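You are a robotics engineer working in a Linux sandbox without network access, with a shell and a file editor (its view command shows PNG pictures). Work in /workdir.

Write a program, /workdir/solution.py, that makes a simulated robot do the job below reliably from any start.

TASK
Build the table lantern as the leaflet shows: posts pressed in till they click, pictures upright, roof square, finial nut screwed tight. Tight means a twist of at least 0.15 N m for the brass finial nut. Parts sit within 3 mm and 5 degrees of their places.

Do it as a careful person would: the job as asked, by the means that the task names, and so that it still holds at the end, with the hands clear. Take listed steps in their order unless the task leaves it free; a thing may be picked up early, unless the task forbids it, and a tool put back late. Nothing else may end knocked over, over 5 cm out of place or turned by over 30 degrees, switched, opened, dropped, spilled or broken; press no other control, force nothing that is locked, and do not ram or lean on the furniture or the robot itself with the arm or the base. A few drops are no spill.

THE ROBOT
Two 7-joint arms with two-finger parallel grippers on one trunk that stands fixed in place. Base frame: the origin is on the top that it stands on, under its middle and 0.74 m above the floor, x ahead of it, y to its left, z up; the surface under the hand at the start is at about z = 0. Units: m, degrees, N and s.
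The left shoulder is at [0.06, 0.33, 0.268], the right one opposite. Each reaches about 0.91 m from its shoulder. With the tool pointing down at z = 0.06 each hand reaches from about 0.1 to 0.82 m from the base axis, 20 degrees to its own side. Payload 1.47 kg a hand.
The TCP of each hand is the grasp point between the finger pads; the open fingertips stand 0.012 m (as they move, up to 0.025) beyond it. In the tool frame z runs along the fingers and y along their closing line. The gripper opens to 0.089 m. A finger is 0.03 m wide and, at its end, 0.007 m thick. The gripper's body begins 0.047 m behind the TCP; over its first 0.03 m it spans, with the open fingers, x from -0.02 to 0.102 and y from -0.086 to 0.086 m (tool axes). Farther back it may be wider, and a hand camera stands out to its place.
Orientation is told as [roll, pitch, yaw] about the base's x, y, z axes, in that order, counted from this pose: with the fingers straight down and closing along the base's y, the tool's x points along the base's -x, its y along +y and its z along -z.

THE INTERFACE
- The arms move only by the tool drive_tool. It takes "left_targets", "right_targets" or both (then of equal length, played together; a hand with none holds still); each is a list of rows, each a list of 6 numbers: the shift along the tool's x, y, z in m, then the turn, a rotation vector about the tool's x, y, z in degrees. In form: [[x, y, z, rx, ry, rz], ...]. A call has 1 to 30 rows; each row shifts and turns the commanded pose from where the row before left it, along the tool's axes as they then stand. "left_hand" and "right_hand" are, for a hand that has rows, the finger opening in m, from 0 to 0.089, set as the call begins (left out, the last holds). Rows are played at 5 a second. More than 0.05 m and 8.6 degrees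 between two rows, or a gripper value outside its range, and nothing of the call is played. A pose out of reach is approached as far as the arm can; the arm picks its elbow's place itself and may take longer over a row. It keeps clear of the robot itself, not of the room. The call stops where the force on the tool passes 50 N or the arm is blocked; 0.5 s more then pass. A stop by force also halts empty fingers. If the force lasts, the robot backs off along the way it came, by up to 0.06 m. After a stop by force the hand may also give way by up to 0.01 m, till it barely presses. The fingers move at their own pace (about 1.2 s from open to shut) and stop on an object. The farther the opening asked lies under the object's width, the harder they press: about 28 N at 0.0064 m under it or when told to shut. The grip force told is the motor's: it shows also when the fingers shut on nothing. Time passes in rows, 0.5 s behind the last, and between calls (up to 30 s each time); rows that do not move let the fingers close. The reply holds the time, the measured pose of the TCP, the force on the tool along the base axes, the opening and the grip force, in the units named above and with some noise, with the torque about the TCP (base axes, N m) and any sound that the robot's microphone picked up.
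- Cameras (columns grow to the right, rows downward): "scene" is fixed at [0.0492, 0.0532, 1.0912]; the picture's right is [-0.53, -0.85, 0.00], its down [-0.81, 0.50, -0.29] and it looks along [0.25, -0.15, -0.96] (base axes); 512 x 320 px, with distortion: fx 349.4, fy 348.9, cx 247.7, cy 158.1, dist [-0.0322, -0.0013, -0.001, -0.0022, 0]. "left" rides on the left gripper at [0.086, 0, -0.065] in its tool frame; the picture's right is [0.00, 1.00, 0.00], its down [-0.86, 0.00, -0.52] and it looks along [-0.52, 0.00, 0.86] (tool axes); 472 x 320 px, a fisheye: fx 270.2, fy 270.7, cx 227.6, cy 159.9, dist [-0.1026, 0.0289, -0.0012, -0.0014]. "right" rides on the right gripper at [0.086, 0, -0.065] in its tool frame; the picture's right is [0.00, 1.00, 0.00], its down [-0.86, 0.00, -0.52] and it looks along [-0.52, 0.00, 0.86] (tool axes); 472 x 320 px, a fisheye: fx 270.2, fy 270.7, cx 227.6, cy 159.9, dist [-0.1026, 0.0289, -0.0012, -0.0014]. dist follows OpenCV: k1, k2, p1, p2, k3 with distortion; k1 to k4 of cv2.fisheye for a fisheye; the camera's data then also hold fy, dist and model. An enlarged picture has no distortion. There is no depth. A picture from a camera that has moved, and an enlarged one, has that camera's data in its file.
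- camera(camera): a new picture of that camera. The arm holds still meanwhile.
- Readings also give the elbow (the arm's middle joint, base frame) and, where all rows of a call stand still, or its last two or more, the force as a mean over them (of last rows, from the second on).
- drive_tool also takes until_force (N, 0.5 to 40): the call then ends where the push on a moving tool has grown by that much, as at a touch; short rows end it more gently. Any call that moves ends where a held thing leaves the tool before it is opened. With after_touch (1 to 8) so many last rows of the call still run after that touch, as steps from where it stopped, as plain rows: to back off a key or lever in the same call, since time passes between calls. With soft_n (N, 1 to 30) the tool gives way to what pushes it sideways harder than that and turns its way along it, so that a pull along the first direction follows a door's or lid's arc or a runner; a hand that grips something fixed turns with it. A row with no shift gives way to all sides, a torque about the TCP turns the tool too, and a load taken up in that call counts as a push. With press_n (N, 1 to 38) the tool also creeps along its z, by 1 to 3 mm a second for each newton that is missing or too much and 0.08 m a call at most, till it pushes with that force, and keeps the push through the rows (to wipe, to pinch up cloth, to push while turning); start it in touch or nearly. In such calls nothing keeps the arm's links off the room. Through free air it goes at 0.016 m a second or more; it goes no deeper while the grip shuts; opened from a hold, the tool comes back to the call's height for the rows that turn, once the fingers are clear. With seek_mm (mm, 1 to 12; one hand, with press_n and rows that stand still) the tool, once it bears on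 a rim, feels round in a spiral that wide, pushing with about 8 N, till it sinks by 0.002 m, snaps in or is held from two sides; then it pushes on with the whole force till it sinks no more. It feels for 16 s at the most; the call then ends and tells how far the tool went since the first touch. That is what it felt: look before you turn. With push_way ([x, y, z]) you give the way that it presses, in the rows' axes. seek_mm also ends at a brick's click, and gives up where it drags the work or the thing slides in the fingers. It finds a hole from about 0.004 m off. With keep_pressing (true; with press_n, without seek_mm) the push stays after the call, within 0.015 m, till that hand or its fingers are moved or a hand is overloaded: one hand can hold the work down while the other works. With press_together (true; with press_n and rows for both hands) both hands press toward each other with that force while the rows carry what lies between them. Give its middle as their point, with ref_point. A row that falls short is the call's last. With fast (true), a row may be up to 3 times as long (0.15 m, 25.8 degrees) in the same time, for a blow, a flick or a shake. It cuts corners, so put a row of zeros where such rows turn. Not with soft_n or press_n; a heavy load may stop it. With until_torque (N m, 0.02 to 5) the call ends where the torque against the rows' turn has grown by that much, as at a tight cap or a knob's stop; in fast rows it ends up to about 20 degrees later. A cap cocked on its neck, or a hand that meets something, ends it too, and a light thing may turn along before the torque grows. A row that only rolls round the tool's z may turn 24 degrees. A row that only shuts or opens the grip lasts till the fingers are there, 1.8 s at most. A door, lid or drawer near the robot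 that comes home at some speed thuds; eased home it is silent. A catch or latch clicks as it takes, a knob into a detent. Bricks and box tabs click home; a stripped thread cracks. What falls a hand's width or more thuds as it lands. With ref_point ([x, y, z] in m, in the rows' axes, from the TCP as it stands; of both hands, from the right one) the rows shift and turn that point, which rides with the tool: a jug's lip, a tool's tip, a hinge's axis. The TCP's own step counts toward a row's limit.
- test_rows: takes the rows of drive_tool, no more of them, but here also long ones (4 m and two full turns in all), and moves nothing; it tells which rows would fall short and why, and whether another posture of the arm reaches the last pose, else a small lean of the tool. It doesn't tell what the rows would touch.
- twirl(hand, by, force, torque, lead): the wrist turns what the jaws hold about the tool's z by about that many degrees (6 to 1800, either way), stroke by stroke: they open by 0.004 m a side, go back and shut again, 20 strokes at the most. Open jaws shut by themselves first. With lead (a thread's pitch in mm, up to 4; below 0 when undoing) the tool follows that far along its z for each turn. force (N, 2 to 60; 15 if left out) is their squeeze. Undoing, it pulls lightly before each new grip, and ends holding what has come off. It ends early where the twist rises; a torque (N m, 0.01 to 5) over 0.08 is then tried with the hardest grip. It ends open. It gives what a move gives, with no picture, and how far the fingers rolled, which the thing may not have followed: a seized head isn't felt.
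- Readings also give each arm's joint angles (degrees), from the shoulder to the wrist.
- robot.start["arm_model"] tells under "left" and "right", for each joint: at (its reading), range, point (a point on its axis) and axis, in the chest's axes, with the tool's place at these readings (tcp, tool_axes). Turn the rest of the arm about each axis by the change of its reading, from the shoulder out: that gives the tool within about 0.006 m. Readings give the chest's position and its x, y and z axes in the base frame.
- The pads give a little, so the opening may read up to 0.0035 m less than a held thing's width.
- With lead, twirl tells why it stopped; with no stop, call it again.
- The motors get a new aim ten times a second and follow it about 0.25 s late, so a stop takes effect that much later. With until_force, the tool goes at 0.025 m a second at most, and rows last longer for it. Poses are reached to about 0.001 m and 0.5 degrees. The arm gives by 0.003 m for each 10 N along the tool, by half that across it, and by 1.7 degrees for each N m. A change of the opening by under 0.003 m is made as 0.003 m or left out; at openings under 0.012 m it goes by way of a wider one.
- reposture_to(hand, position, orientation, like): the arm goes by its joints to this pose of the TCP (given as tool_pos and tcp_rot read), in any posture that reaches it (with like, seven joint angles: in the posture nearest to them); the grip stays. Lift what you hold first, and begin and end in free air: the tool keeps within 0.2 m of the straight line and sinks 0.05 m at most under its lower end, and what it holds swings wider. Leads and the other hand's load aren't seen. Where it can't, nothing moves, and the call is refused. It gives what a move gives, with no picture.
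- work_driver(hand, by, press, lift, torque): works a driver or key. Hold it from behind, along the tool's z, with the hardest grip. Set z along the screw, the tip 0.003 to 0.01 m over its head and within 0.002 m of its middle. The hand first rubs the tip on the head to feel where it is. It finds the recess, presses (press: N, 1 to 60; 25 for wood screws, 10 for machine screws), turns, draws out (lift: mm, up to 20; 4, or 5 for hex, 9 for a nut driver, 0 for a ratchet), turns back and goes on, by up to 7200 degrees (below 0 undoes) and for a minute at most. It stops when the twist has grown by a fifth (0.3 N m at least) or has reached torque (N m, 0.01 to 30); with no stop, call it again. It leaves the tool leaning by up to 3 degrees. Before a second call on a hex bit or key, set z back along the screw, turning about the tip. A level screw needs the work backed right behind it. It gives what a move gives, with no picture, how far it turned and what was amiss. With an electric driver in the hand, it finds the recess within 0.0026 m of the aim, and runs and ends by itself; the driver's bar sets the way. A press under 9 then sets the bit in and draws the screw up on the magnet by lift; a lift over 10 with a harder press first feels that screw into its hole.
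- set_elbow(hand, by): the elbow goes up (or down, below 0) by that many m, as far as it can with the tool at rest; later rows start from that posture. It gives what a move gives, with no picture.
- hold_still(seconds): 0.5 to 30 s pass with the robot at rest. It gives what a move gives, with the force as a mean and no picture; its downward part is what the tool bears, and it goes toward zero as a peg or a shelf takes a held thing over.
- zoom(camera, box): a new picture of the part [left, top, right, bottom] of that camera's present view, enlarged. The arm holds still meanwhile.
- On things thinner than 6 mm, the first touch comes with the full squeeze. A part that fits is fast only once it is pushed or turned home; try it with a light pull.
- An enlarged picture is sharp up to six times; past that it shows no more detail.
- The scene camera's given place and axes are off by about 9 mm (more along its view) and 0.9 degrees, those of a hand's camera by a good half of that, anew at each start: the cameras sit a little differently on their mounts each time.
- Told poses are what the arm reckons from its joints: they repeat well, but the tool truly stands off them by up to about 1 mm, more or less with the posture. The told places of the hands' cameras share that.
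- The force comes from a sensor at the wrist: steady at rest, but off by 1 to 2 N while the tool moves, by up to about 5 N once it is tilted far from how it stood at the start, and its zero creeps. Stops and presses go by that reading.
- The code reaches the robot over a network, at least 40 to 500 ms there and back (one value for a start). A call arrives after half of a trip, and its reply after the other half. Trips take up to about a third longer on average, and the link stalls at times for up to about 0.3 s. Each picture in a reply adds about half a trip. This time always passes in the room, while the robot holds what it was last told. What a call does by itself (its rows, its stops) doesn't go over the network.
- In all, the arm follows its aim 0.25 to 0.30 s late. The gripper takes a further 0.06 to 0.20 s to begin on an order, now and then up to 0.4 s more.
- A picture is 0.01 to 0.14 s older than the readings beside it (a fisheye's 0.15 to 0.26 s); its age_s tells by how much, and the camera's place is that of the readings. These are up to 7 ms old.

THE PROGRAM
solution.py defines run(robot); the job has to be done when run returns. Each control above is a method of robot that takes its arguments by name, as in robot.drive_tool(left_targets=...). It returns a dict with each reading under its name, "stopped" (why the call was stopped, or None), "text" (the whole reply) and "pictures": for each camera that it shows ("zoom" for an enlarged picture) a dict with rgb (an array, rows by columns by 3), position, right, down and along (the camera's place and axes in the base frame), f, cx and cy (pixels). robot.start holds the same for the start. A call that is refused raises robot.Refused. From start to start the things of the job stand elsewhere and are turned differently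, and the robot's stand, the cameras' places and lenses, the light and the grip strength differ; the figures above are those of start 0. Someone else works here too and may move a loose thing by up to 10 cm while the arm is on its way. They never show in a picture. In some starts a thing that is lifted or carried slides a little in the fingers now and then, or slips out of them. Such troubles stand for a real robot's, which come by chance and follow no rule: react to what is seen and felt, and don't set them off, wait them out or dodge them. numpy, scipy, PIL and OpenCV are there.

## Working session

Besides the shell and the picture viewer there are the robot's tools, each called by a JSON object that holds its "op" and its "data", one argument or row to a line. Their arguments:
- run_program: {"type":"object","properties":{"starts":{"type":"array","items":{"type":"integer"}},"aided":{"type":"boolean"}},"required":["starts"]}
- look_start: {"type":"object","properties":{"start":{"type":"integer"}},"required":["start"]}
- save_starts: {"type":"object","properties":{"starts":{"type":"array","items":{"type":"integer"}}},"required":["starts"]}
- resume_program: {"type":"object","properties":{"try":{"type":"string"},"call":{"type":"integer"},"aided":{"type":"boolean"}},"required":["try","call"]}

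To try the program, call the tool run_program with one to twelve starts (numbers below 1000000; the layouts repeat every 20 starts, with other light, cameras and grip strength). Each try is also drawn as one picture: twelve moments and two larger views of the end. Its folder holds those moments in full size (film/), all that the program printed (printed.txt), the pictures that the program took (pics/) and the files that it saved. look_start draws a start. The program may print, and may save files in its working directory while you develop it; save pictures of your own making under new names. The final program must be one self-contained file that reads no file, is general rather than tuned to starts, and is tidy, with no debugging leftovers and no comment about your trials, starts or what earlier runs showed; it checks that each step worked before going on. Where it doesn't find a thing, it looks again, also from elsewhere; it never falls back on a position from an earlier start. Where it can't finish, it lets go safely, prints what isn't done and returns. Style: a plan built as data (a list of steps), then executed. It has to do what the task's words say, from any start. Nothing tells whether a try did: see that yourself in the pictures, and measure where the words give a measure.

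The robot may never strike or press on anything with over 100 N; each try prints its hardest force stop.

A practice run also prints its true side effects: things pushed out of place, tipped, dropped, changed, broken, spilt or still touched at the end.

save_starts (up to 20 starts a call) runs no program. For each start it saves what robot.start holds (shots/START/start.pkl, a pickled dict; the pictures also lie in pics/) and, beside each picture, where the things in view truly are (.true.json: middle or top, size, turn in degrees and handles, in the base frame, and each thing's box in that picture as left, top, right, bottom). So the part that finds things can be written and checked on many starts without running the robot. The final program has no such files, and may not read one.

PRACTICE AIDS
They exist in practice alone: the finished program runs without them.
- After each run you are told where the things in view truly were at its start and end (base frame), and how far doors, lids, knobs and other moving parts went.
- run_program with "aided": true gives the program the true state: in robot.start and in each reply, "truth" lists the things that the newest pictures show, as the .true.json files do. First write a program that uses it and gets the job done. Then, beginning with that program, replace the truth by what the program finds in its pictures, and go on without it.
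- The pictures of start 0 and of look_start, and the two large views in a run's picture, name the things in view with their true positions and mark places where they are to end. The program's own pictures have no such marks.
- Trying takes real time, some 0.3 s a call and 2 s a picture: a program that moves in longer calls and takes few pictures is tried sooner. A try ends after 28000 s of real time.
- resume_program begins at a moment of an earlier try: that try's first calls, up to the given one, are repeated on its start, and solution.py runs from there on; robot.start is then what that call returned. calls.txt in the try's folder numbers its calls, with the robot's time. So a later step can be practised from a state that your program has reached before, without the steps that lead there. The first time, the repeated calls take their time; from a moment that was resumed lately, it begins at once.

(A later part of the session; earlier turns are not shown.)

```bash
cd /workdir && ls dev dev/src && wc -l dev/src/*
```

```text
dev:
base.py
build.py
cal0l.npy
cal0r.npy
close.pkl
ed.py
fallen.py
ih
inhand.py
lay.py
m1.py
m10.py
m11.py
m12.py
m13.py
m14.py
m15.py
m16.py
m2.py
m3.py
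m4.py
m5.py
m6.py
m7.py
m8.py
m9.py
margins.py
mech1.py
mont.py
mounts.pkl
moves.py
off.py
pr.py
resume.txt
slides.py
src
src_v1
src_v10
src_v2
src_v6
src_v7
src_v8
src_v9
state0.pkl
stats.py
sv.py
t1.py
t10.py
t11.py
t12.py
t13.py
t14.py
t15.py
t16.py
t17.py
t18.py
t19.py
t2.py
t20.py
t21.py
t22.py
t23.py
t24.py
t25.py
t26.py
t27.py
t28.py
t29.py
t3.py
t30.py
t31.py
t32.py
t33.py
t34.py
t35.py
t36.pkl
t36.py
t37.py
t4.py
t5.py
t6.py
t7.py
t8.py
t9.py
taps.py
truth.py
vis0.py

dev/src:
a_geom.py
b_vision.py
c_find.py
d_hand.py
e_job.py
z_dev.py
  320 dev/src/a_geom.py
  202 dev/src/b_vision.py
  155 dev/src/c_find.py
  218 dev/src/d_hand.py
  658 dev/src/e_job.py
  113 dev/src/z_dev.py
 1666 total
```

```bash
cd /workdir && cat dev/src/e_job.py
```

```text
# ---------------------------------------------------------------- the job

# width: between the fingers; grip: height of the TCP on the part; gap: opening for the approach;
# play: how far it may slide down in the fingers; period: the turn after which the part is the same;
# aside: how far it is held aside to see the lantern; tilts: about how it may rest after a fall, in degrees
Kind = namedtuple("Kind", "name shape width grip gap play period aside tilts")
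KINDS = {kind.name: kind for kind in [
    Kind("socket", SOCKET, 0.046, 0.0405, 0.070, 0.017, 15 * DEG, 0, (0, 25, 90, 180)),
    Kind("candle", CANDLE, 0.037, 0.060, 0.060, 0.026, 15 * DEG, 0, (0, 20, 90)),
    Kind("post", POST, 0.018, 0.134, 0.040, 0.042, QUARTER, 0, (0, 7)),
    Kind("panel", PANEL, 0.0036, 0.127, 0.020, 0.038, np.pi, 0, (0, 12, 24)),
    Kind("frame", FRAME, 0.006, 0.047, 0.030, 0.048, QUARTER, 0.05, (0, 12, 24)),
    Kind("roof", ROOF, 0.030, 0.054, 0.055, 0.017, QUARTER, 0.08, (0, 12, 24, 38)),
    Kind("nut", NUT, 0.026, 0.028, 0.050, 0.017, 15 * DEG, 0, (0, 90, 124)),
]}

# seat: the part's place on the base; entry: how far above it the part first meets the lantern;
# loose: how far above it the part may lie before it is fastened
Step = namedtuple("Step", "name kind seat entry loose fasten")

Grasp = namedtuple("Grasp", "cost item hand penalty tool")

# Where the hands look for things: x, y and the wrist's twist in degrees. The last is for looking again.
STATIONS = {"left": [(0.33, 0.0, 50), (0.27, 0.22, 100), (0.36, -0.05, 215), (0.40, 0.18, 175)],
            "right": [(0.34, -0.18, 50), (0.30, -0.42, 95), (0.38, -0.25, 200), (0.48, -0.50, 150)]}
# Views of the base for calibrating a camera: twist in degrees, distance, pitch in degrees.
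CLOSE_VIEWS = [(230, 0.29, 0), (170, 0.29, 20), (110, 0.30, 0), (50, 0.40, 0)]
# How far the tool may lean toward its camera's side on a part, in degrees, and what that costs.
LEANS = {0: 0, 15: 0.0065, -15: 0.007, 25: 0.011}
# How a round part that lies is taken to stand it up: how far from its foot, and with what lean in degrees.
LYING = {SOCKET: (0.017, 0), CANDLE: (0.022, 20), NUT: (0.015, 10)}
# Where a part that meets a rim is tried next.
TAPS = np.vstack([(0, 0), ring(1.0 * MM, 0, 5)[[0, 2, 4, 1, 3], :2], ring(2.2 * MM, 0, 9)[:, :2]])
ATTEMPTS = 7


def clearance(load):
    """How far above other things a part is carried, so that it still clears them if it slides."""
    return max([0.03] + [kind.play for kind in KINDS.values() if load and load.shape is kind.shape])


def lies(pose):
    return lean_of(pose) > 55 * DEG


def grasp_on(kind, yaw, lean):
    """The tool's pose on a part; the fingertips reach no lower on it for leaning."""
    height = kind.grip + 0.015 * abs(np.sin(lean)) - fingertip(kind.width) * (1 - np.cos(lean))
    return flat(z=height, yaw=yaw) @ pose_of(turn=(0, -lean, 0)) @ DOWN


def grasp_across(kind, pose, lean, turn):
    """The tool's pose across a round part that lies; unless turned, with the part's top toward the camera."""
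    yaw = np.arctan2(-pose[1, 2], -pose[0, 2]) + turn
    tool = flat(*carry(pose, (0, 0, LYING[kind.shape][0])), yaw) @ pose_of(turn=(0, -lean, 0)) @ DOWN
    ground = carry(pose, kind.shape.points)[:, 2].min()
    spare = carry(tool, gripper_corners(kind.width)[:4])[:, 2].min() - 2.5 * MM - (ground if ground > 8 * MM else 0)
    return tool @ flat(z=spare / np.cos(lean))


class Job:
    """The two hands, and what is known of the table and of the lantern."""

    def __init__(self, robot):
        self.robot = robot
        self.hands = [Hand(robot, "right"), Hand(robot, "left")]
        self.lots, self.missing = dict(LOTS), set(LOTS)
        self.base = flat()              # pose of the lantern's base
        self.built = []                 # Items on the base, in its frame
        self.surveys, self.surveyed = 0, False
        self.far, self.right = 0.7, -0.7    # x and y up to which the table is known to be free of walls
        self.stray = None               # where the step's part was last known, if it has gone astray
        self.tried = []                 # tool poses already chosen in this step
        self.needed = 0.55              # the share of a thing's edges that has to show where it is expected

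    def lantern(self, levels=(-1, 1)):
        items = [Item(BASE, flat()), *self.built]
        newest = [item for item in items if item.shape is items[-1].shape]
        return Item(Group(items, levels, items[:1] if len(items) < 4 else newest), self.base)

    def loose(self, but=None):
        return [item for name, lot in self.lots.items() if name not in self.missing for item in lot if item is not but]

    def remove(self, item):
        for name, lot in self.lots.items():
            self.lots[name] = [other for other in lot if other is not item]

    def seat_under(self, step, pose):
        """The step's seat, turned to match, if a part at that pose already lies on it."""
        offset = inverse(self.base @ step.seat) @ pose
        twist = 0 if step.kind.shape in ROUND else wrap(yaw_of(offset), step.kind.period)
        if apart(offset, flat()) < step.loose + 2 * MM and abs(offset[2, 3]) < step.loose + 5 * MM:
            if lean_of(offset) < 4 * DEG and abs(twist) < 2.5 * DEG:
                return step.seat @ flat(yaw=yaw_of(offset) - twist)
        return None

    def obstacles(self, places, reach, but=None, above=-1):
        """Points of the things that stand within reach of any of the places, seen from above."""
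        points = np.vstack([carry(pose, shape.skin) for shape, pose in [self.lantern(), *self.loose(but)]])
        near = np.any([np.hypot(*(points[:, :2] - place[:2, 3]).T) < reach for place in places], axis=0)
        return np.vstack([points[near & (points[:, 2] > above)], (0, 0, -1)])

    def clear_of_walls(self, tool, opening=OPEN):
        x, y, _ = carry(tool, gripper_corners(opening)).T
        return x.max() < self.far + 0.02 and y.min() > self.right - 0.02

    # ------------------------------------------------------------ getting about

    def floor(self, hand, goal):
        """A height that clears everything on the way to the goal."""
        reach = 0.03 + max(0.05, hand.load.shape.radius if hand.load else 0)
        tallest = self.obstacles([hand.aim, *hand.arc(hand.aim, goal)], reach)[:, 2].max()
        return max(tallest, 0.183, self.lantern().shape.top) + clearance(hand.load)

    def route(self, hand, goal):
        return hand.route(goal, self.floor(hand, goal))

    def free(self, hand):
        """Gets an arm going that is stuck: a step toward its easy reach, and the elbow back over the arm."""
        polar = hand.polar(hand.aim)
        polar[:3] += np.clip(0.33 - polar[0], -0.04, 0.04), 0, 0.04
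        high = hand.aim[2, 3] - hand.hang(hand.aim) > self.obstacles([hand.aim], 0.25)[:, 2].max() + 0.05
        if high:
            hand.unwind()
        hand.move(hand.from_polar(polar), until_force=6)

    def park(self, hand):
        twist = np.clip(hand.polar(hand.aim)[3], 60 * DEG, 200 * DEG)
        goal = hand.from_polar([0.33, hand.side * 50 * DEG, 0.38, twist, 0, 0, 0])
        for _ in range(3):
            if apart(hand.pose, goal) > 0.03 and not hand.follow(self.route(hand, goal)):
                if hand.pose[2, 3] - hand.hang(hand.pose) > self.floor(hand, goal) - 0.02:
                    hand.follow(hand.arc(hand.aim, goal))
                if apart(hand.pose, goal) > 0.03:
                    self.free(hand)
        hand.raise_elbow()
        if apart(hand.pose, goal) < 0.03 and hand.drift() > 35 * DEG:
            hand.unwind()

    def make_way(self, hand):
        for other in self.hands:
            if other is not hand:
                self.park(other)

    def travel(self, hand, goal, opening=None):
        self.make_way(hand)
        arrived = hand.follow(self.route(hand, goal) + [goal] * 2, opening)
        hand.check_hold()
        if not arrived:
            raise Stuck(f"the {hand.name} hand did not get where it was sent")

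    # ------------------------------------------------------------ finding things

    def eye(self, hand, point, distance, twist, pitch=0):
        """Takes the camera to where it sees the point, with an easier twist of the wrist if need be."""
        self.make_way(hand)
        twists = [twist + ease * (120 - twist) for ease in (0, 0.25, 0.5, 1)] + [70, 35]
        goals = [hand.eyeing(point, distance, twist * DEG, pitch * DEG) for twist in twists]
        for goal in filter(self.clear_of_walls, goals):
            if hand.reaches(self.route(hand, goal)):
                hand.follow(self.route(hand, goal) + [goal] * 2, OPEN)
                return

    def overview(self, hand):
        """Wide pictures of the hand's side of the table, from other places each time."""
        views = []
        aside = 0.04 * min(self.surveys, 1) * np.array([np.cos(2 * self.surveys), np.sin(2 * self.surveys), 0])
        for x, y, twist in STATIONS[hand.name][:4 if self.surveys else 3]:
            self.eye(hand, [x, y, 0] + aside, 0.5, twist, 20)
            views.append(hand.look())
        return views

    def calibrate(self, hand, wide):
        """Finds how the hand's camera sits, from views of the base from several sides."""
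        views, top = [], self.base @ flat(z=BASE.top)
        for twist, distance, pitch in CLOSE_VIEWS:
            self.eye(hand, top[:3, 3], distance, twist, pitch)
            views.append(hand.look(carry(self.base, BASE.points), 0.02))
        spans = {X: 0.02, Y: 0.02, Z: 0.012, YAW: 5 * DEG}
        fits = [fit([view], Item(BASE, self.base), spans, (), top) for view in views + wide]
        good = [(view, found.pose) for view, found in zip(views + wide, fits) if found.score > 0.5 and found.count > 100]
        if sum(view in views for view, _ in good) < 3:
            raise Lost("the base is not where it was")
        mount, base, borne = calibrate(*zip(*good))
        if borne < 0.75:
            raise Lost("the views of the base do not agree")
        hand.mount, hand.calibrated, self.base = mount, True, base
        for view in wide:
            view.set_mount(mount)

    def survey(self, step):
        """Finds the lantern and all that still lies on the table."""
        wide = {hand: self.overview(hand) for hand in self.hands if not hand.load}
        self.surveys += 1
        views = sum(wide.values(), [])
        survey = Survey(views)
        (merit,), (lantern,) = survey.find([self.lantern()], [])
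        if merit < 0.9:
            raise Lost("the lantern's base was not found")
        self.base = lantern.pose
        for hand in reversed(wide):
            if not hand.calibrated:
                self.calibrate(hand, wide[hand])
                survey = Survey(views)
        if self.stray is not None:
            self.lots[step.kind.name] = []
        taken = [self.lantern()]
        for name, lot in self.lots.items():
            merits, items = survey.find(lot, taken) if lot else ([0], lot)
            if np.median(merits[1:] or merits) > 1.0:
                self.lots[name] = items
                self.missing.discard(name)
            for item, merit in zip(self.lots[name], merits):
                if item.shape is step.kind.shape and merit < 1.0 and self.surveys > 1 and self.stray is None:
                    self.remove(item)
                    self.stray = item.pose
            taken += [] if name in self.missing else self.lots[name]
        x, y, _ = np.vstack([carry(pose, shape.points) for shape, pose in taken]).T
        self.far, self.right = max(self.far, x.max()), min(self.right, y.min())
        if self.stray is not None:
            self.search(step, views)
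        self.surveyed = not self.missing or self.surveys > 1

    def search(self, step, wide):
        """Finds a part that has fallen, by close looks at its seat and at the places where its colour shows."""
        kind, seat = step.kind, self.base @ step.seat
        known = [Item(shape, self.base @ pose) for shape, pose in [Item(BASE, flat()), *self.built]] + self.loose()
        masked = [item for item in known if item.shape.top > 0.05 or item.shape.colour == kind.shape.colour]
        places = [place for place in Survey(wide, masked).strays(kind, self.stray)
                  if self.clear_of_walls(flat(*place[:2, 3]) @ DOWN, kind.gap)
                  and 0.12 < min(hand.polar(place)[0] for hand in self.hands) < 0.66]
        places = [seat] * int(apart(self.stray, seat) < 0.08) + places[:3]
        reach, fits = 0.03 + max(kind.shape.radius, kind.shape.top / 2), []
        for place in (flat(*place[:3, 3]) for place in places):
            hand, views = min(self.hands, key=lambda hand: abs(hand.polar(place)[0] - 0.38)), []
            for twist in np.array([50, 130, 210]) + 20 * (self.surveys % 3):
                self.eye(hand, carry(place, (0, 0, 0.02)), 0.38, twist)
                views.append(hand.look(carry(place, drum((reach, 0), (reach / 2, kind.shape.top))), 0))
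            fits.append(locate(views, kind, place, known))
            if 0.45 < fits[-1].score < 0.7:
                middle = carry(fits[-1].pose, (0, 0, kind.shape.top / 2))
                fits.append(locate(views, kind, flat(*middle[:2], place[2, 3]), known))
            if fits[-1].score > 0.7:
                break
        best = max(fits, key=lambda found: found.score, default=Fit(seat, 0, 0))
        if best.score < 0.45:
            raise Lost(f"the {kind.name} was not found")
        self.lots[kind.name], self.stray = [Item(kind.shape, best.pose)], best.pose
        self.missing.discard(kind.name)

    # ------------------------------------------------------------ taking a part

    def awkwardness(self, hand, tool, room):
        """The cost of a tool pose: nearness to things, turn of the wrist, and having been tried."""
        twist = hand.polar(tool)[3]
        if not 25 * DEG < twist < 335 * DEG:
            return np.inf
        repeats = sum(apart(tool, old) < 0.02 and abs(yaw_of(inverse(old) @ tool)) < 40 * DEG for old in self.tried)
        return ((abs(twist - hand.polar(hand.aim)[3]) + abs(twist - 150 * DEG)) * MM + 0.006 * repeats
                + max(0, 0.012 - room) * (1 if room else 3) + hand.strain(tool))

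    def tool_poses(self, step, item):
        """Poses of the tool on the item that would do for the step, each with a penalty."""
        kind = step.kind
        if lies(item.pose):
            if kind.shape not in LYING:
                return []
            ways = [(LYING[kind.shape][1], 0, 0), (0, np.pi, 0.02), (15, np.pi, 0.025), (-15, np.pi, 0.03)]
            return [(grasp_across(kind, item.pose, lean * DEG, turn), penalty) for lean, turn, penalty in ways]
        leans = LEANS if self.seat_under(step, item.pose) is None else [0]
        grasps = [(grasp_on(kind, yaw, lean * DEG), lean) for lean in leans for yaw in np.arange(0, 359 * DEG, kind.period)]
        return [(item.pose @ grasp, LEANS[lean] * (2 if kind.shape is NUT else 1)) for grasp, lean in grasps
< truncated lines 273-337 >
... 0.015))
            hand.move(above, rest=2)
        else:
            self.travel(hand, above, kind.gap)
        views.append(hand.look(carry(item.pose, kind.shape.points), 0.015))
        frame = upright(item.pose @ flat(z=min(kind.shape.top, kind.grip + 0.02)))
        found = fit(views, item, spans, [self.lantern(), *self.loose(item)], frame)
        if found.score < self.needed:
            raise Lost(f"the {kind.name} is not where it was")
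        return found.pose

    def seize(self, hand, kind, item, tool):
        """Closes the hand on a part, at a tool pose that is corrected by a close look."""
        grasp = inverse(item.pose) @ tool
        place = self.measure(hand, kind, item, self.approach(kind, tool, 0.04))
        if not all(hand.move(goal, until_force=6) for goal in (self.approach(kind, place @ grasp), place @ grasp)):
            raise Lost(f"the fingers met something on the way to the {kind.name}")
        hand.grip(0)
        if not hand.holds(kind.width):
            hand.grip(kind.gap)
            raise Lost(f"the fingers did not close on the {kind.name}")
        x, _, z = carry(inverse(hand.pose) @ place, grasp[:3, 3])
        hand.load, hand.origin = Item(kind.shape, pose_of((x, 0, z)) @ inverse(grasp)), place

    def take(self, step):
        _, item, hand, _, tool = self.choose(step)
        self.seize(hand, step.kind, item, tool)
        self.remove(item)
        self.stray = None
        return hand

    def stand_up(self, hand, kind):
        """Sets a part that was taken lying down on a free spot, so nearly upright that it settles on its foot.

        If it is held the wrong way round for that, it is laid there, to be taken again.
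        """
        hand.lift()
        rights = hand.load.pose[0, 2] > 0
        turn = [np.pi, 0, 55 * DEG, 0] if rights else [QUARTER, *hand.polar(hand.origin @ inverse(hand.load.pose))[4:]]
        tools = [hand.from_polar([radius, hand.side * bearing * DEG, 0.03, *turn])
                 for radius in (0.47, 0.53) for bearing in range(10, -61, -10)]
        obstacles = self.obstacles(tools, 0.35)
        rooms = [min(0.08, hand.room(tool, OPEN, obstacles)) for tool in tools]
        if max(rooms) < 0.025:
            raise Trouble(f"there is no room to stand the {kind.name} up")
        tool = tools[np.argmax(rooms)]
        self.park(hand)
        self.travel(hand, raised(tool, hand.hang(tool) - 0.01))
        hand.sink(0.03, 4)
        if not hand.holds(kind.width):
            raise Trouble(f"the {kind.name} slipped out of the fingers")
        pose = self.release(hand, kind).pose
        self.stray = flat(*pose[:2, 3]) if rights else pose
        self.lots[kind.name] = [Item(kind.shape, self.stray)]

    # ------------------------------------------------------------ putting it in

    def lookout(self, hand, step, seat):
        """An upright tool pose near the seat, from which the camera sees both the load and the lantern."""
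        tool = self.base @ seat @ inverse(hand.load.pose)
        lookout = raised(upright(tool @ DOWN), step.entry + 0.005 + clearance(hand.load)) @ flat(x=step.kind.aside) @ DOWN
        if lean_of(tool @ DOWN) > 5 * DEG:
            return raised(lookout, max(0, self.floor(hand, lookout) + hand.hang(lookout) - lookout[2, 3]))
        return lookout

    def choose_seat(self, hand, step):
        """Of the part's equal turns on its seat, the one that suits the hand best."""
        obstacles = self.obstacles([self.base @ step.seat], 0.3, above=0.05)

        def tool_at(seat):
            return self.base @ seat @ inverse(hand.load.pose)

        def cost(seat):
            cramp = 0.14 + step.kind.shape.radius - hand.polar(self.lookout(hand, step, seat))[0]
            room = hand.room(raised(tool_at(seat), -0.016), step.kind.gap, obstacles)
            return self.awkwardness(hand, tool_at(seat), room) + 0.3 * max(0, cramp)

        def reached(seat):
            lookout = self.lookout(hand, step, seat)
            return hand.reaches(self.route(hand, lookout), hand.arc(lookout, tool_at(seat)))

        seats = sorted((step.seat @ flat(yaw=yaw) for yaw in np.arange(0, 359 * DEG, step.kind.period)), key=cost)
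        self.make_way(hand)
        seat = next((seat for seat in seats[:12] if cost(seat) < cost(seats[0]) + 0.02 and reached(seat)), seats[0])
        self.tried.append(tool_at(seat))
        return seat

    def check_load(self, hand, kind):
        """Measures how the part sits in the fingers, with more play if it is not about where it was taken."""
        if not hand.holds(kind.width):
            raise Trouble(f"the {kind.name} slipped out of the fingers")
        view = hand.look(carry(hand.held().pose, kind.shape.points), 0.012)
        slender, wide = kind.shape in (POST, PANEL), kind.shape in (FRAME, ROOF)
        view.in_front = [] if slender else view.in_front
        grasp = inverse(hand.load.pose)
        yaw = yaw_of(grasp @ DOWN)
        play = max(0.01, kind.play + kind.grip - hand.load.pose[2, 3])
        body = Item(Group([Item(kind.shape, flat(yaw=-yaw))]), hand.held().pose @ flat(z=0.003 - play / 2, yaw=yaw))
        spans = {X: 0.4 * MM if slender or kind.shape is NUT else 2 * MM, Y: 1.5 * MM, Z: 0.003 + play / 2}
        spans.update({PITCH: 2 * DEG} if slender else {YAW: 3 * DEG} if wide else {})
        frame = body.pose @ flat(z=kind.grip)
        found = fit([view], body, spans, (), frame)
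        for more in [{YAW: 30 * DEG}] * wide + [{X: 5 * MM, PITCH: 8 * DEG}]:
            if found.score < 0.65:
                other = fit([view], body, {**spans, **more}, (), frame)
                found = other if other.score > found.score + 0.12 else found
        if found.score > 0.45:
            seen = inverse(hand.pose) @ found.pose @ flat(yaw=-yaw)
            seen[1, 3] = (seen[1, 3] + hand.load.pose[1, 3]) / 2
            if slender and lean_of(grasp @ seen) < 2 * DEG:
                seen[:3, :3] = hand.load.pose[:3, :3]
            hand.load = Item(kind.shape, seen)

    def check_lantern(self, hand, level):
        """Measures where the lantern stands, by its edges at about the given height."""
        lantern = self.lantern((min(level, 0.185) - 0.02, level + 0.02))
        view = hand.look(carry(self.base, block(0.068, 0.068, min(level, 0.185), level)), 0.005)
        found = fit([view], lantern, {X: 6 * MM, Y: 6 * MM, YAW: 2 * DEG}, [*self.loose(), hand.held()], raised(self.base, level))
        if found.score < self.needed:
            raise Lost("the lantern is not where it was")
        self.base = found.pose

    def put(self, hand, step):
        """Brings the held part to its seat. Returns the seat, turned as the part lies on it."""
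        hand.lift()
        seat = self.choose_seat(hand, step)
        lookout = self.lookout(hand, step, seat)
        if step.kind.aside:
            # A wide part comes near the shoulder only with the elbow up, which turns the shoulder's bulge away.
            self.travel(hand, hand.out_to(lookout, 0.33))
            hand.raise_elbow()
        self.travel(hand, lookout)
        self.check_load(hand, step.kind)
        self.check_lantern(hand, step.seat[2, 3] + step.entry)
        over = raised(self.base @ seat @ inverse(hand.load.pose), step.entry + clearance(hand.load))
        if lean_of(over @ DOWN) > 5 * DEG:
            self.travel(hand, over)
        elif step.kind.aside:
            hand.move(over)
        if not self.insert(hand, self.base @ seat, step.entry, step.loose):
            raise Trouble(f"the {step.name} does not go in")
        return seat

    @staticmethod
    def insert(hand, target, entry, loose):
        """Lowers the held part on its target, feeling round for the way in where it meets a rim."""
        goal = target @ inverse(hand.load.pose)
        if not hand.move(raised(goal, entry + 6 * MM), 0.01):
            return False
        for tap, shift in enumerate(TAPS):
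            if tap:
                hand.follow([raised(hand.aim, 3 * MM), shifted(goal, (*shift, hand.aim[2, 3] - goal[2, 3] + 3 * MM))])
            for force in (4, 9):
                hand.sink(hand.gap(target) + 0.02, force, 0.005 if entry > 0.05 else 0.004)
                if not hand.touched or hand.opening < 1.5 * MM:
                    return False
                if hand.gap(target) < loose:
                    return hand.gap(target) > -8 * MM
                if tap and hand.gap(target) > entry - 1 * MM:
                    break
            if hand.gap(target) < entry - 0.06:
                break
        return False

    @staticmethod
    def release(hand, kind):
        """Opens the hand and lifts it off the part, which it returns."""
        item = hand.held()
        hand.grip(kind.gap)
        hand.load = None
        hand.move(raised(hand.aim, kind.shape.top - kind.grip + 0.08), 0.025, rest=2)
        return item

    def stays(self, hand, item):
        """Whether a part that was let go shows square on its seat, from where the hand is or else from aside."""
        shape, pose = item
        spans = {X: 4 * MM, Y: 4 * MM, **({} if shape in ROUND else {YAW: 5 * DEG})}
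        for twist in (None, 70, 160):
            if twist:
                self.eye(hand, carry(pose, (0, 0, shape.top)), 0.25, twist)
            view = hand.look(carry(pose, shape.points), 0.01)
            found = fit([view], item, spans, [self.lantern()], raised(pose, shape.top))
            square = apart(found.pose, pose) < 3.5 * MM and abs(yaw_of(inverse(pose) @ found.pose)) < 3 * DEG
            if square and found.score > (0.42 if shape in ROUND else 0.58):
                return True
        return False

    # ------------------------------------------------------------ steps and their troubles

    def attempt(self, step):
        """One go at a step. Tells whether it is done."""
        while not self.surveyed:
            self.survey(step)
        hand, seat = next((hand for hand in self.hands if hand.load), None), None
        if hand is None:
            hand = self.take(step)
            seat = self.seat_under(step, hand.origin)
        if lies(hand.origin):
            self.stand_up(hand, step.kind)
            return False
        if seat is None:
            seat = self.put(hand, step)
        fastened = step.fasten(hand, self.base @ seat)
        item = self.release(hand, step.kind)
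        if not fastened:
            self.lots[step.kind.name], self.stray = [Item(item.shape, upright(item.pose))], item.pose
        elif step.fasten is settle and not self.stays(hand, Item(item.shape, self.base @ seat)):
            self.stray = item.pose
            raise Lost(f"the {step.name} does not show on its seat")
        else:
            self.built.append(Item(item.shape, seat))
        return fastened

    def carry_out(self, step):
        self.tried, last = [], Trouble(f"the {step.name} could not be fitted")
        for attempt in range(ATTEMPTS):
            self.needed = 0.42 if attempt else 0.55
            try:
                if self.attempt(step):
                    return
            except Trouble as trouble:
                print(f"{step.name}: {trouble}")
                self.recover(step, trouble)
                last = trouble
        raise last

    def recover(self, step, trouble):
        self.surveyed &= not isinstance(trouble, Lost)
        for hand in self.hands:
            if hand.load:
                hand.rest(1.5)
            if hand.load and not hand.holds(step.kind.width):
                self.stray, self.surveyed, hand.load = hand.held().pose, False, None
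            if not hand.load or isinstance(trouble, Stuck) or hand.drift() > 55 * DEG:
                self.park(hand)

    def finish(self):
        """Puts back whatever is still held, and takes the hands away."""
        for hand in self.hands:
            if hand.load:
                self.make_way(hand)
                hand.follow(self.route(hand, raised(hand.origin @ inverse(hand.load.pose), 0.05)))
                self.insert(hand, hand.origin, 0.035, 0.004)
                hand.grip(hand.opening + 0.02)
                hand.load = None
        for hand in self.hands:
            self.park(hand)


def settle(hand, seat):
    """Presses a part that lies loose down on its seat."""
    hand.sink(0.02, 9, 0.002)
    if hand.gap(seat) > 4 * MM:
        raise Trouble("the part does not settle")
    return True


def click(hand, seat):
    """Presses a post in, harder each time and from straight above its hole. Tells whether it clicked.

    A hard press slides the post up against the palm, whose height then shows if it stands in its hole at all.
    """
    height = hand.gap(seat)
    for force in (19, 19, 25, 33):
        if not hand.clicked:
            hand.sink(0.04, force, 0.002)
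        if hand.clicked:
            return True
        hand.move(shifted(hand.aim, (*(seat - hand.aim)[:2, 3], 0)), 0.002, until_force=12)
    slide = inverse(hand.pose)[:3, :3] @ (0, 0, height - hand.gap(seat))
    hand.load = Item(POST, shifted(hand.load.pose, slide))
    if hand.pose[2, 3] - seat[2, 3] > POST.top - 0.040:
        raise Trouble("the post does not click")
    return hand.clicked


def screw(hand, seat):
    """Turns the nut down its thread, which takes an upright hand and a deep hold. Tells whether it got tight.

    A nut that binds within its first turns may have caught the thread askew, and is undone again.
    """
    if lean_of(hand.pose @ DOWN) > 4 * DEG or hand.load.pose[2, 3] > KINDS["nut"].grip + 5 * MM:
        return False
    if hand.gap(seat) > 7.5 * MM:
        hand.sink(0.012, 4, 0.002)
    total = 0
    for _ in range(4):
        turns, tight = hand.twirl(5, 0.25)
        total += turns
        if tight and total < 1.5:
            hand.twirl(-2, 0.6)
        if tight:
            return total >= 1.5
    return False


PLAN = [
    Step("socket", KINDS["socket"], flat(z=0.014), 0.016, 0.004, settle),
    Step("candle", KINDS["candle"], flat(z=0.018), 0.030, 0.004, settle),
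    *[Step(f"post {k + 1}", KINDS["post"], flat(0.05 * i, 0.05 * j, 0.016), 0.014, 0.005, click)
      for k, (i, j) in enumerate(CORNERS)],
    *[Step(f"panel {k + 1}", KINDS["panel"], flat(yaw=k * QUARTER) @ flat(0, 0.05, 0.030), 0.153, 0.004, settle)
      for k in range(4)],
    Step("top frame", KINDS["frame"], flat(z=0.170), 0.013, 0.004, settle),
    Step("roof", KINDS["roof"], flat(z=0.186), 0.056, 0.004, settle),
    Step("finial nut", KINDS["nut"], flat(z=0.230), 0.012, 0.009, screw),
]


def run(robot):
    job, steps = Job(robot), list(PLAN)
    try:
        for hand in job.hands[::-1]:
            job.park(hand)
        while steps:
            job.carry_out(steps[0])
            steps.pop(0)
        print("The lantern is built.")
    except (Trouble, robot.Refused) as trouble:
        print(f"Stopped, as {trouble}. Not done: {', '.join(step.name for step in steps)}.")
    with contextlib.suppress(Trouble, robot.Refused):
        job.finish()
```

```bash
cd /workdir && sed -n 268,342p dev/src/e_job.py; cat dev/src/d_hand.py
```

```text
            ways = [(LYING[kind.shape][1], 0, 0), (0, np.pi, 0.02), (15, np.pi, 0.025), (-15, np.pi, 0.03)]
            return [(grasp_across(kind, item.pose, lean * DEG, turn), penalty) for lean, turn, penalty in ways]
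        leans = LEANS if self.seat_under(step, item.pose) is None else [0]
        grasps = [(grasp_on(kind, yaw, lean * DEG), lean) for lean in leans for yaw in np.arange(0, 359 * DEG, kind.period)]
        return [(item.pose @ grasp, LEANS[lean] * (2 if kind.shape is NUT else 1)) for grasp, lean in grasps
                if carry(step.seat @ grasp, gripper_corners(kind.width))[:, 2].min() >= BASE.top]

    def carrying_height(self, kind):
        return max(0.183, self.lantern().shape.top) + clearance(kind) + kind.grip

    def grasps(self, step, item):
        """The ways to take the item for the step that leave room for the hand."""
        kind, seat = step.kind, self.base @ step.seat
        obstacles = self.obstacles([item.pose], 0.3, item)
        on_stud = (np.hypot(*(obstacles[:, :2] - item.pose[:2, 3]).T) < 0.012) & (obstacles[:, 2] > 0.2)
        obstacles = obstacles[~on_stud]
        seated = self.seat_under(step, item.pose) is not None
        height = self.carrying_height(kind)
        for tool, penalty in self.tool_poses(step, item):
            if (carry(tool, gripper_corners(kind.width))[:, 2].min() < 0 or lean_of(tool @ DOWN) > 45 * DEG
                    or not self.clear_of_walls(tool, kind.gap)):
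                continue
            stops = [raised(tool, height - tool[2, 3]), flat(*seat[:2, 3], height) @ DOWN, raised(seat, kind.grip) @ DOWN]
            for hand in self.hands:
                room = hand.room(tool, kind.gap, obstacles)
                cost = (self.awkwardness(hand, tool, room) + max(map(hand.strain, stops))
                        + 0.05 * max(np.hypot(*(stop[:2, 3] - hand.shoulder)) for stop in stops)
                        + 0.01 * apart(hand.pose, seat) + penalty)
                if (room > 1 * MM or seated) and np.isfinite(cost):
                    yield Grasp(cost, item, hand, penalty, tool)

    @staticmethod
    def approach(kind, tool, extra=0.0):
        """The tool pose drawn back till the fingers are clear of the part."""
        return tool @ flat(z=kind.grip - kind.shape.top - 0.035 - extra)

    def choose(self, step):
        """The best way to take a part for the step that the arm can reach."""
        items = self.lots.get(step.kind.name) if self.stray is not None else self.loose()
        items = [item for item in items if item.shape is step.kind.shape]
        if not items:
            raise Lost(f"the {step.kind.name} was not found")
        tests = Counter()
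        for grasp in sorted((grasp for item in items for grasp in self.grasps(step, item)), key=lambda grasp: grasp.cost):
            hand, above = grasp.hand, self.approach(step.kind, grasp.tool, 0.04)
            tests[hand, grasp.penalty] += 1
            if tests[hand, grasp.penalty] > 3:
                continue
            self.make_way(hand)
            hand.raise_elbow()
            if hand.drift() > 55 * DEG:
                self.park(hand)
            if hand.opening > step.kind.gap + 4 * MM:
                hand.grip(step.kind.gap)
            lifted = raised(grasp.tool, max(0, self.carrying_height(step.kind) - grasp.tool[2, 3]))
            if hand.reaches(self.route(hand, above), [grasp.tool], hand.straight(grasp.tool, lifted, 0.06)):
                self.tried.append(grasp.tool)
                return grasp
        raise Lost(f"no {step.kind.name} is within reach")

    def measure(self, hand, kind, item, above):
        """Fits a part from close above. A panel shows only its edge from there, so it is also seen from aside."""
        spans, views = {X: 0.012, Y: 0.012}, []
        if kind.shape not in ROUND or lies(item.pose):
            spans[YAW] = 6 * DEG
        if kind.shape is PANEL:
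            spans[ROLL] = 3 * DEG
            sides = [above @ pose_of((0, y, 0)) for y in (-0.045, 0.045)]
            self.travel(hand, min(sides, key=lambda side: abs(hand.polar(side)[0] - 0.35)), kind.gap)
            views.append(hand.look(carry(item.pose, kind.shape.points), 0.015))
            hand.move(above, rest=2)
        else:
            self.travel(hand, above, kind.gap)
        views.append(hand.look(carry(item.pose, kind.shape.points), 0.015))
        frame = upright(item.pose @ flat(z=min(kind.shape.top, kind.grip + 0.02)))
# ---------------------------------------------------------------- a hand

STILL = [0.0] * 6
OPEN = 0.089


class Hand:
    """One arm with its gripper and its camera."""

    def __init__(self, robot, name):
        self.robot, self.name = robot, name
        self.side = 1 if name == "left" else -1
        self.shoulder = np.array([0.06, 0.33 * self.side])
        self.mount, self.calibrated = np.zeros(6), False
        self.clicked = False            # whether a click was heard since the fingers last moved
        self.read(robot.start)
        self.aim, self.readings = self.pose, 1
        picture = robot.start["pictures"][name]
        axes = Rotation.from_matrix(np.column_stack([picture["right"], picture["down"], picture["along"]]))
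        self.lens = View(picture, pose_of(picture["position"], axes.as_rotvec()), self.mount)
        self.camera = inverse(self.pose) @ self.lens.told
        self.load = None                # what it holds, as an Item in the tool's frame
        self.origin = None              # where that lay

    def read(self, reply):
        turn = Rotation.from_euler("xyz", reply[self.name + "_tcp_rot"], degrees=True).as_rotvec()
        self.pose = pose_of(reply[self.name + "_tool_pos"], turn) @ DOWN
        self.opening = reply[self.name + "_opening"]
        self.joints = np.array(reply[self.name + "_joint angles"]) * DEG
        self.force = np.array(reply[self.name + "_force"])
        self.stopped = reply["stopped"] or ""
        self.touched = "as much as was asked" in self.stopped
        self.clicked |= "snap" in reply["text"] or "click" in reply["text"]

    def held(self):
        return Item(self.load.shape, self.pose @ self.load.pose)

    def holds(self, width):
        return max(width - 3.5 * MM, 1.5 * MM) < self.opening < width + 2.5 * MM

    def gap(self, target):
        """How far the held part is above the target."""
        return self.held().pose[2, 3] - target[2, 3]

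    def polar(self, tool):
        """A tool pose as radius, bearing and height from the shoulder, the wrist's twist, and the lean."""
        x, y = tool[:2, 3] - self.shoulder
        bearing, yaw = np.arctan2(y, x), yaw_of(tool @ DOWN)
        twist = self.side * (yaw - bearing) % (2 * np.pi)
        return np.array([np.hypot(x, y), bearing, tool[2, 3], twist, *turn_of(flat(yaw=-yaw) @ tool @ DOWN)])

    def from_polar(self, polar):
        radius, bearing, z, twist = polar[:4]
        x, y = self.shoulder + radius * np.array([np.cos(bearing), np.sin(bearing)])
        return flat(x, y, z, bearing + self.side * twist) @ pose_of(turn=polar[4:]) @ DOWN

    def out_to(self, tool, radius):
        """The tool pose, moved out from the shoulder to at least that radius."""
        polar = self.polar(tool)
        return self.from_polar([max(polar[0], radius), *polar[1:]])

    def arc(self, start, goal, step=0.04):
        """Poses from start to goal that swing round the shoulder and keep the wrist within its range."""
        a, b = self.polar(start), self.polar(goal)
        if abs(wrap(a[3])) < 45 * DEG and np.allclose(start[:3, :3], self.aim[:3, :3]):
            a[3] = wrap(a[3]) + 2 * np.pi * (self.joints[6] > 0)
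        d = b - a
        length = np.linalg.norm([d[0], d[1] * max(a[0], b[0]), d[2]])
        turning = np.hypot(d[1] + self.side * d[3], np.linalg.norm(d[4:]))
        count = int(np.ceil(max(length / step, turning / (7.5 * DEG), 1)))
        return [self.from_polar(a + d * k / count) for k in range(1, count + 1)]

    @staticmethod
    def straight(start, goal, step=0.02):
        shift, turn = goal[:3, 3] - start[:3, 3], turn_of(inverse(start) @ goal)
        count = int(np.ceil(max(np.linalg.norm(shift) / step, np.linalg.norm(turn) / (5 * DEG), 1)))
        return [shifted(start, shift * k / count) @ pose_of(turn=turn * k / count) for k in range(1, count + 1)]

    def rows_along(self, path):
        steps = [inverse(a) @ b for a, b in zip([self.aim] + path, path)]
        return [[*map(float, step[:3, 3]), *map(float, turn_of(step) / DEG)] for step in steps]

    def follow(self, path, opening=None, **options):
        """Drives the tool through the poses. Tells whether it got to the last one.

        The rows count from the commanded pose, which is not told: `aim` keeps track of it.
        """
        if opening is not None:
            options[self.name + "_hand"] = float(np.clip(opening, 0, OPEN))
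        for first in range(0, len(path), 30):
            start, part = self.aim, path[first:first + 30]
            self.read(self.robot.drive_tool(**{self.name + "_targets": self.rows_along(part)}, **options))
            if self.touched:
                way = part[-1][:3, 3] - start[:3, 3]
                self.aim = shifted(start, way * (way @ (self.pose - start)[:3, 3]) / (way @ way))
                return False
            miss = inverse(part[-1]) @ self.pose
            if self.stopped or np.linalg.norm(miss[:3, 3]) > 6 * MM or np.linalg.norm(turn_of(miss)) > 2 * DEG:
                self.aim, self.readings = self.pose, 1
                return False
            self.aim, self.readings = part[-1], self.readings + 1
            if np.linalg.norm(self.force) < 3:
                share = 1 / min(self.readings, 6)
                self.aim = self.aim @ pose_of(miss[:3, 3] * share * 1.3, turn_of(miss) * share)
        return True

    def move(self, goal, step=0.02, rest=0, **options):
        return self.follow(self.straight(self.aim, goal, step) + [goal] * rest, **options)

    def check_hold(self):
        if "left the tool" in self.stopped or self.load and self.opening < 1.5 * MM:
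            raise Trouble(f"the {self.name} hand lost its load")

    def lift(self):
        self.move(raised(self.aim, 0.03), 0.008)
        self.check_hold()

    def sink(self, depth, force, step=0.004):
        """Goes straight down until the push grows by `force`, by `depth` at the most."""
        self.move(raised(self.aim, -depth), step, until_force=force)

    def hang(self, tool):
        """How far the gripper and what it holds reach below the TCP, at a tool pose."""
        points = [gripper_corners(0.012), gripper_corners(self.opening)]
        points += [carry(self.load.pose, self.load.shape.points)] if self.load else []
        return -(np.vstack(points) @ tool[2, :3]).min()

    def room(self, tool, opening, points):
        """How far the points stay from the gripper and from the wrist's housing, at a tool pose."""
        x, y, z = carry(inverse(tool), points).T
        gaps = [np.linalg.norm(np.maximum([np.maximum(back - x, x - front), np.abs(y) - side, z - end], 0), axis=0).min()
                for back, front, side, end in gripper_boxes(opening)]
        wrist = carry(tool, (0, 0, -0.247))
        outward = np.cross(tool[:3, 2], np.cross([*(wrist[:2] - self.shoulder), 0], tool[:3, 2]))
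        housing = wrist - 0.076 * outward / np.linalg.norm(outward)
        return max(0, min(*gaps, np.linalg.norm(points - housing, axis=1).min() - 0.065))

    def strain(self, tool):
        """How far a tool pose lies outside the arm's easy reach."""
        wrist = tool[:3, 3] - 0.247 * tool[:3, 2]
        span = np.hypot(np.hypot(*(wrist[:2] - self.shoulder)) - 0.076, wrist[2] - 0.268)
        return max(0, span - 0.61, 0.14 - span, 0.25 - np.hypot(*(wrist[:2] - self.shoulder * [1, -1])))

    def route(self, goal, floor):
        """Poses that lead to the goal: up, across with everything above the height `floor`, and down."""
        if apart(self.aim, goal) < 3 * MM and np.linalg.norm(turn_of(inverse(self.aim) @ goal)) < 2 * DEG:
            return self.straight(self.aim, goal, 0.03)
        height = floor + max(self.hang(pose) for pose in [self.aim, *self.arc(self.aim, goal)])
        up, over = (raised(pose, max(0, height - pose[2, 3])) for pose in (self.aim, goal))
        rise = self.straight(self.aim, up, 0.03) if up[2, 3] > self.aim[2, 3] + 2 * MM else []
        return rise + self.arc(up, over) + self.straight(over, goal, 0.03)

    def reaches(self, *legs):
        """Whether the arm can follow the paths, one after the other."""
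        path = [pose for leg in legs for pose in leg[::-1][::max(1, len(leg) // 6)][::-1]]
        return "fall short" not in self.robot.test_rows(**{self.name + "_targets": self.rows_along(path)})["text"]

    def grip(self, opening):
        self.follow([self.aim] * 2, opening)
        self.clicked = False

    def rest(self, seconds=0.5):
        self.read(self.robot.hold_still(seconds=seconds))

    def twirl(self, turns, torque):
        """Screws what lies between the fingers on or off. Returns the turns made, and if the twist rose to the torque."""
        reply = self.robot.twirl(hand=self.name, by=360 * turns, force=15, torque=torque, lead=1.0 if turns > 0 else -1.0)
        self.read(reply)
        self.aim, self.readings = self.pose, 1
        return reply.get("fingers rolled", 0) / 360, "rose to the torque" in self.stopped

    def drift(self):
        """How far the elbow has drifted to a side, where the arm soon meets its limits."""
        return max(abs(self.joints[2]), 0.8 * abs(self.joints[0] + self.side * self.polar(self.pose)[1]))

    def raise_elbow(self):
        """Brings an elbow that has drifted aside back up, with the tool at rest."""
        if self.drift() > 25 * DEG:
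            self.read(self.robot.set_elbow(hand=self.name, by=0.3))

    def unwind(self):
        """Takes the arm back to its usual posture, which swings the tool about a little."""
        _, bearing, _, twist = self.polar(self.pose)[:4] / DEG
        turn = Rotation.from_matrix((self.pose @ DOWN)[:3, :3]).as_euler("xyz", degrees=True)
        posture = [float(-self.side * bearing), -29, 0, 127, 0, 82, float(twist - 180)]
        with contextlib.suppress(self.robot.Refused):
            self.read(self.robot.reposture_to(hand=self.name, position=self.pose[:3, 3].tolist(),
                                              orientation=turn.tolist(), like=posture))
            self.aim, self.readings = self.pose, 1

    def eyeing(self, point, distance, twist, pitch=0.0, off_axis=10 * DEG):
        """A tool pose from which the camera sees the point, `off_axis` away from the fingers."""
        bearing = np.arctan2(*(point[:2] - self.shoulder)[::-1])
        tool = flat(yaw=bearing + self.side * twist) @ pose_of(turn=(0, pitch, 0)) @ DOWN
        sight = carry(tool @ self.camera, distance * np.array([0, -np.sin(off_axis), np.cos(off_axis)]))
        return shifted(tool, point - sight)

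    def view_from(self, tool):
        """The camera's model for a tool pose, good for projecting only."""
        self.lens.told = tool @ self.camera
        self.lens.set_mount(self.mount)
        return self.lens

    def look(self, points=None, margin=0.01):
        """A picture, enlarged to the given points if there are any."""
        if points is None:
            picture = self.robot.camera(camera=self.name)["pictures"][self.name]
        else:
            lens = self.view_from(self.pose)
            pixels = np.clip(lens.project(points), 0, lens.size)
            half = max(30, np.ptp(pixels, axis=0).max() / 2 + margin / lens.pixel_size(points.mean(axis=0)))
            half = np.minimum(half, lens.size / 2)
            middle = np.clip((pixels.min(axis=0) + pixels.max(axis=0)) / 2, half, lens.size - half)
            box = [int(v) for v in (*(middle - half), *(middle + half))]
            picture = self.robot.zoom(camera=self.name, box=box)["pictures"]["zoom"]
        return View(picture, self.pose @ self.camera, self.mount, [Item(finger_shape(self.opening), self.pose)])
```

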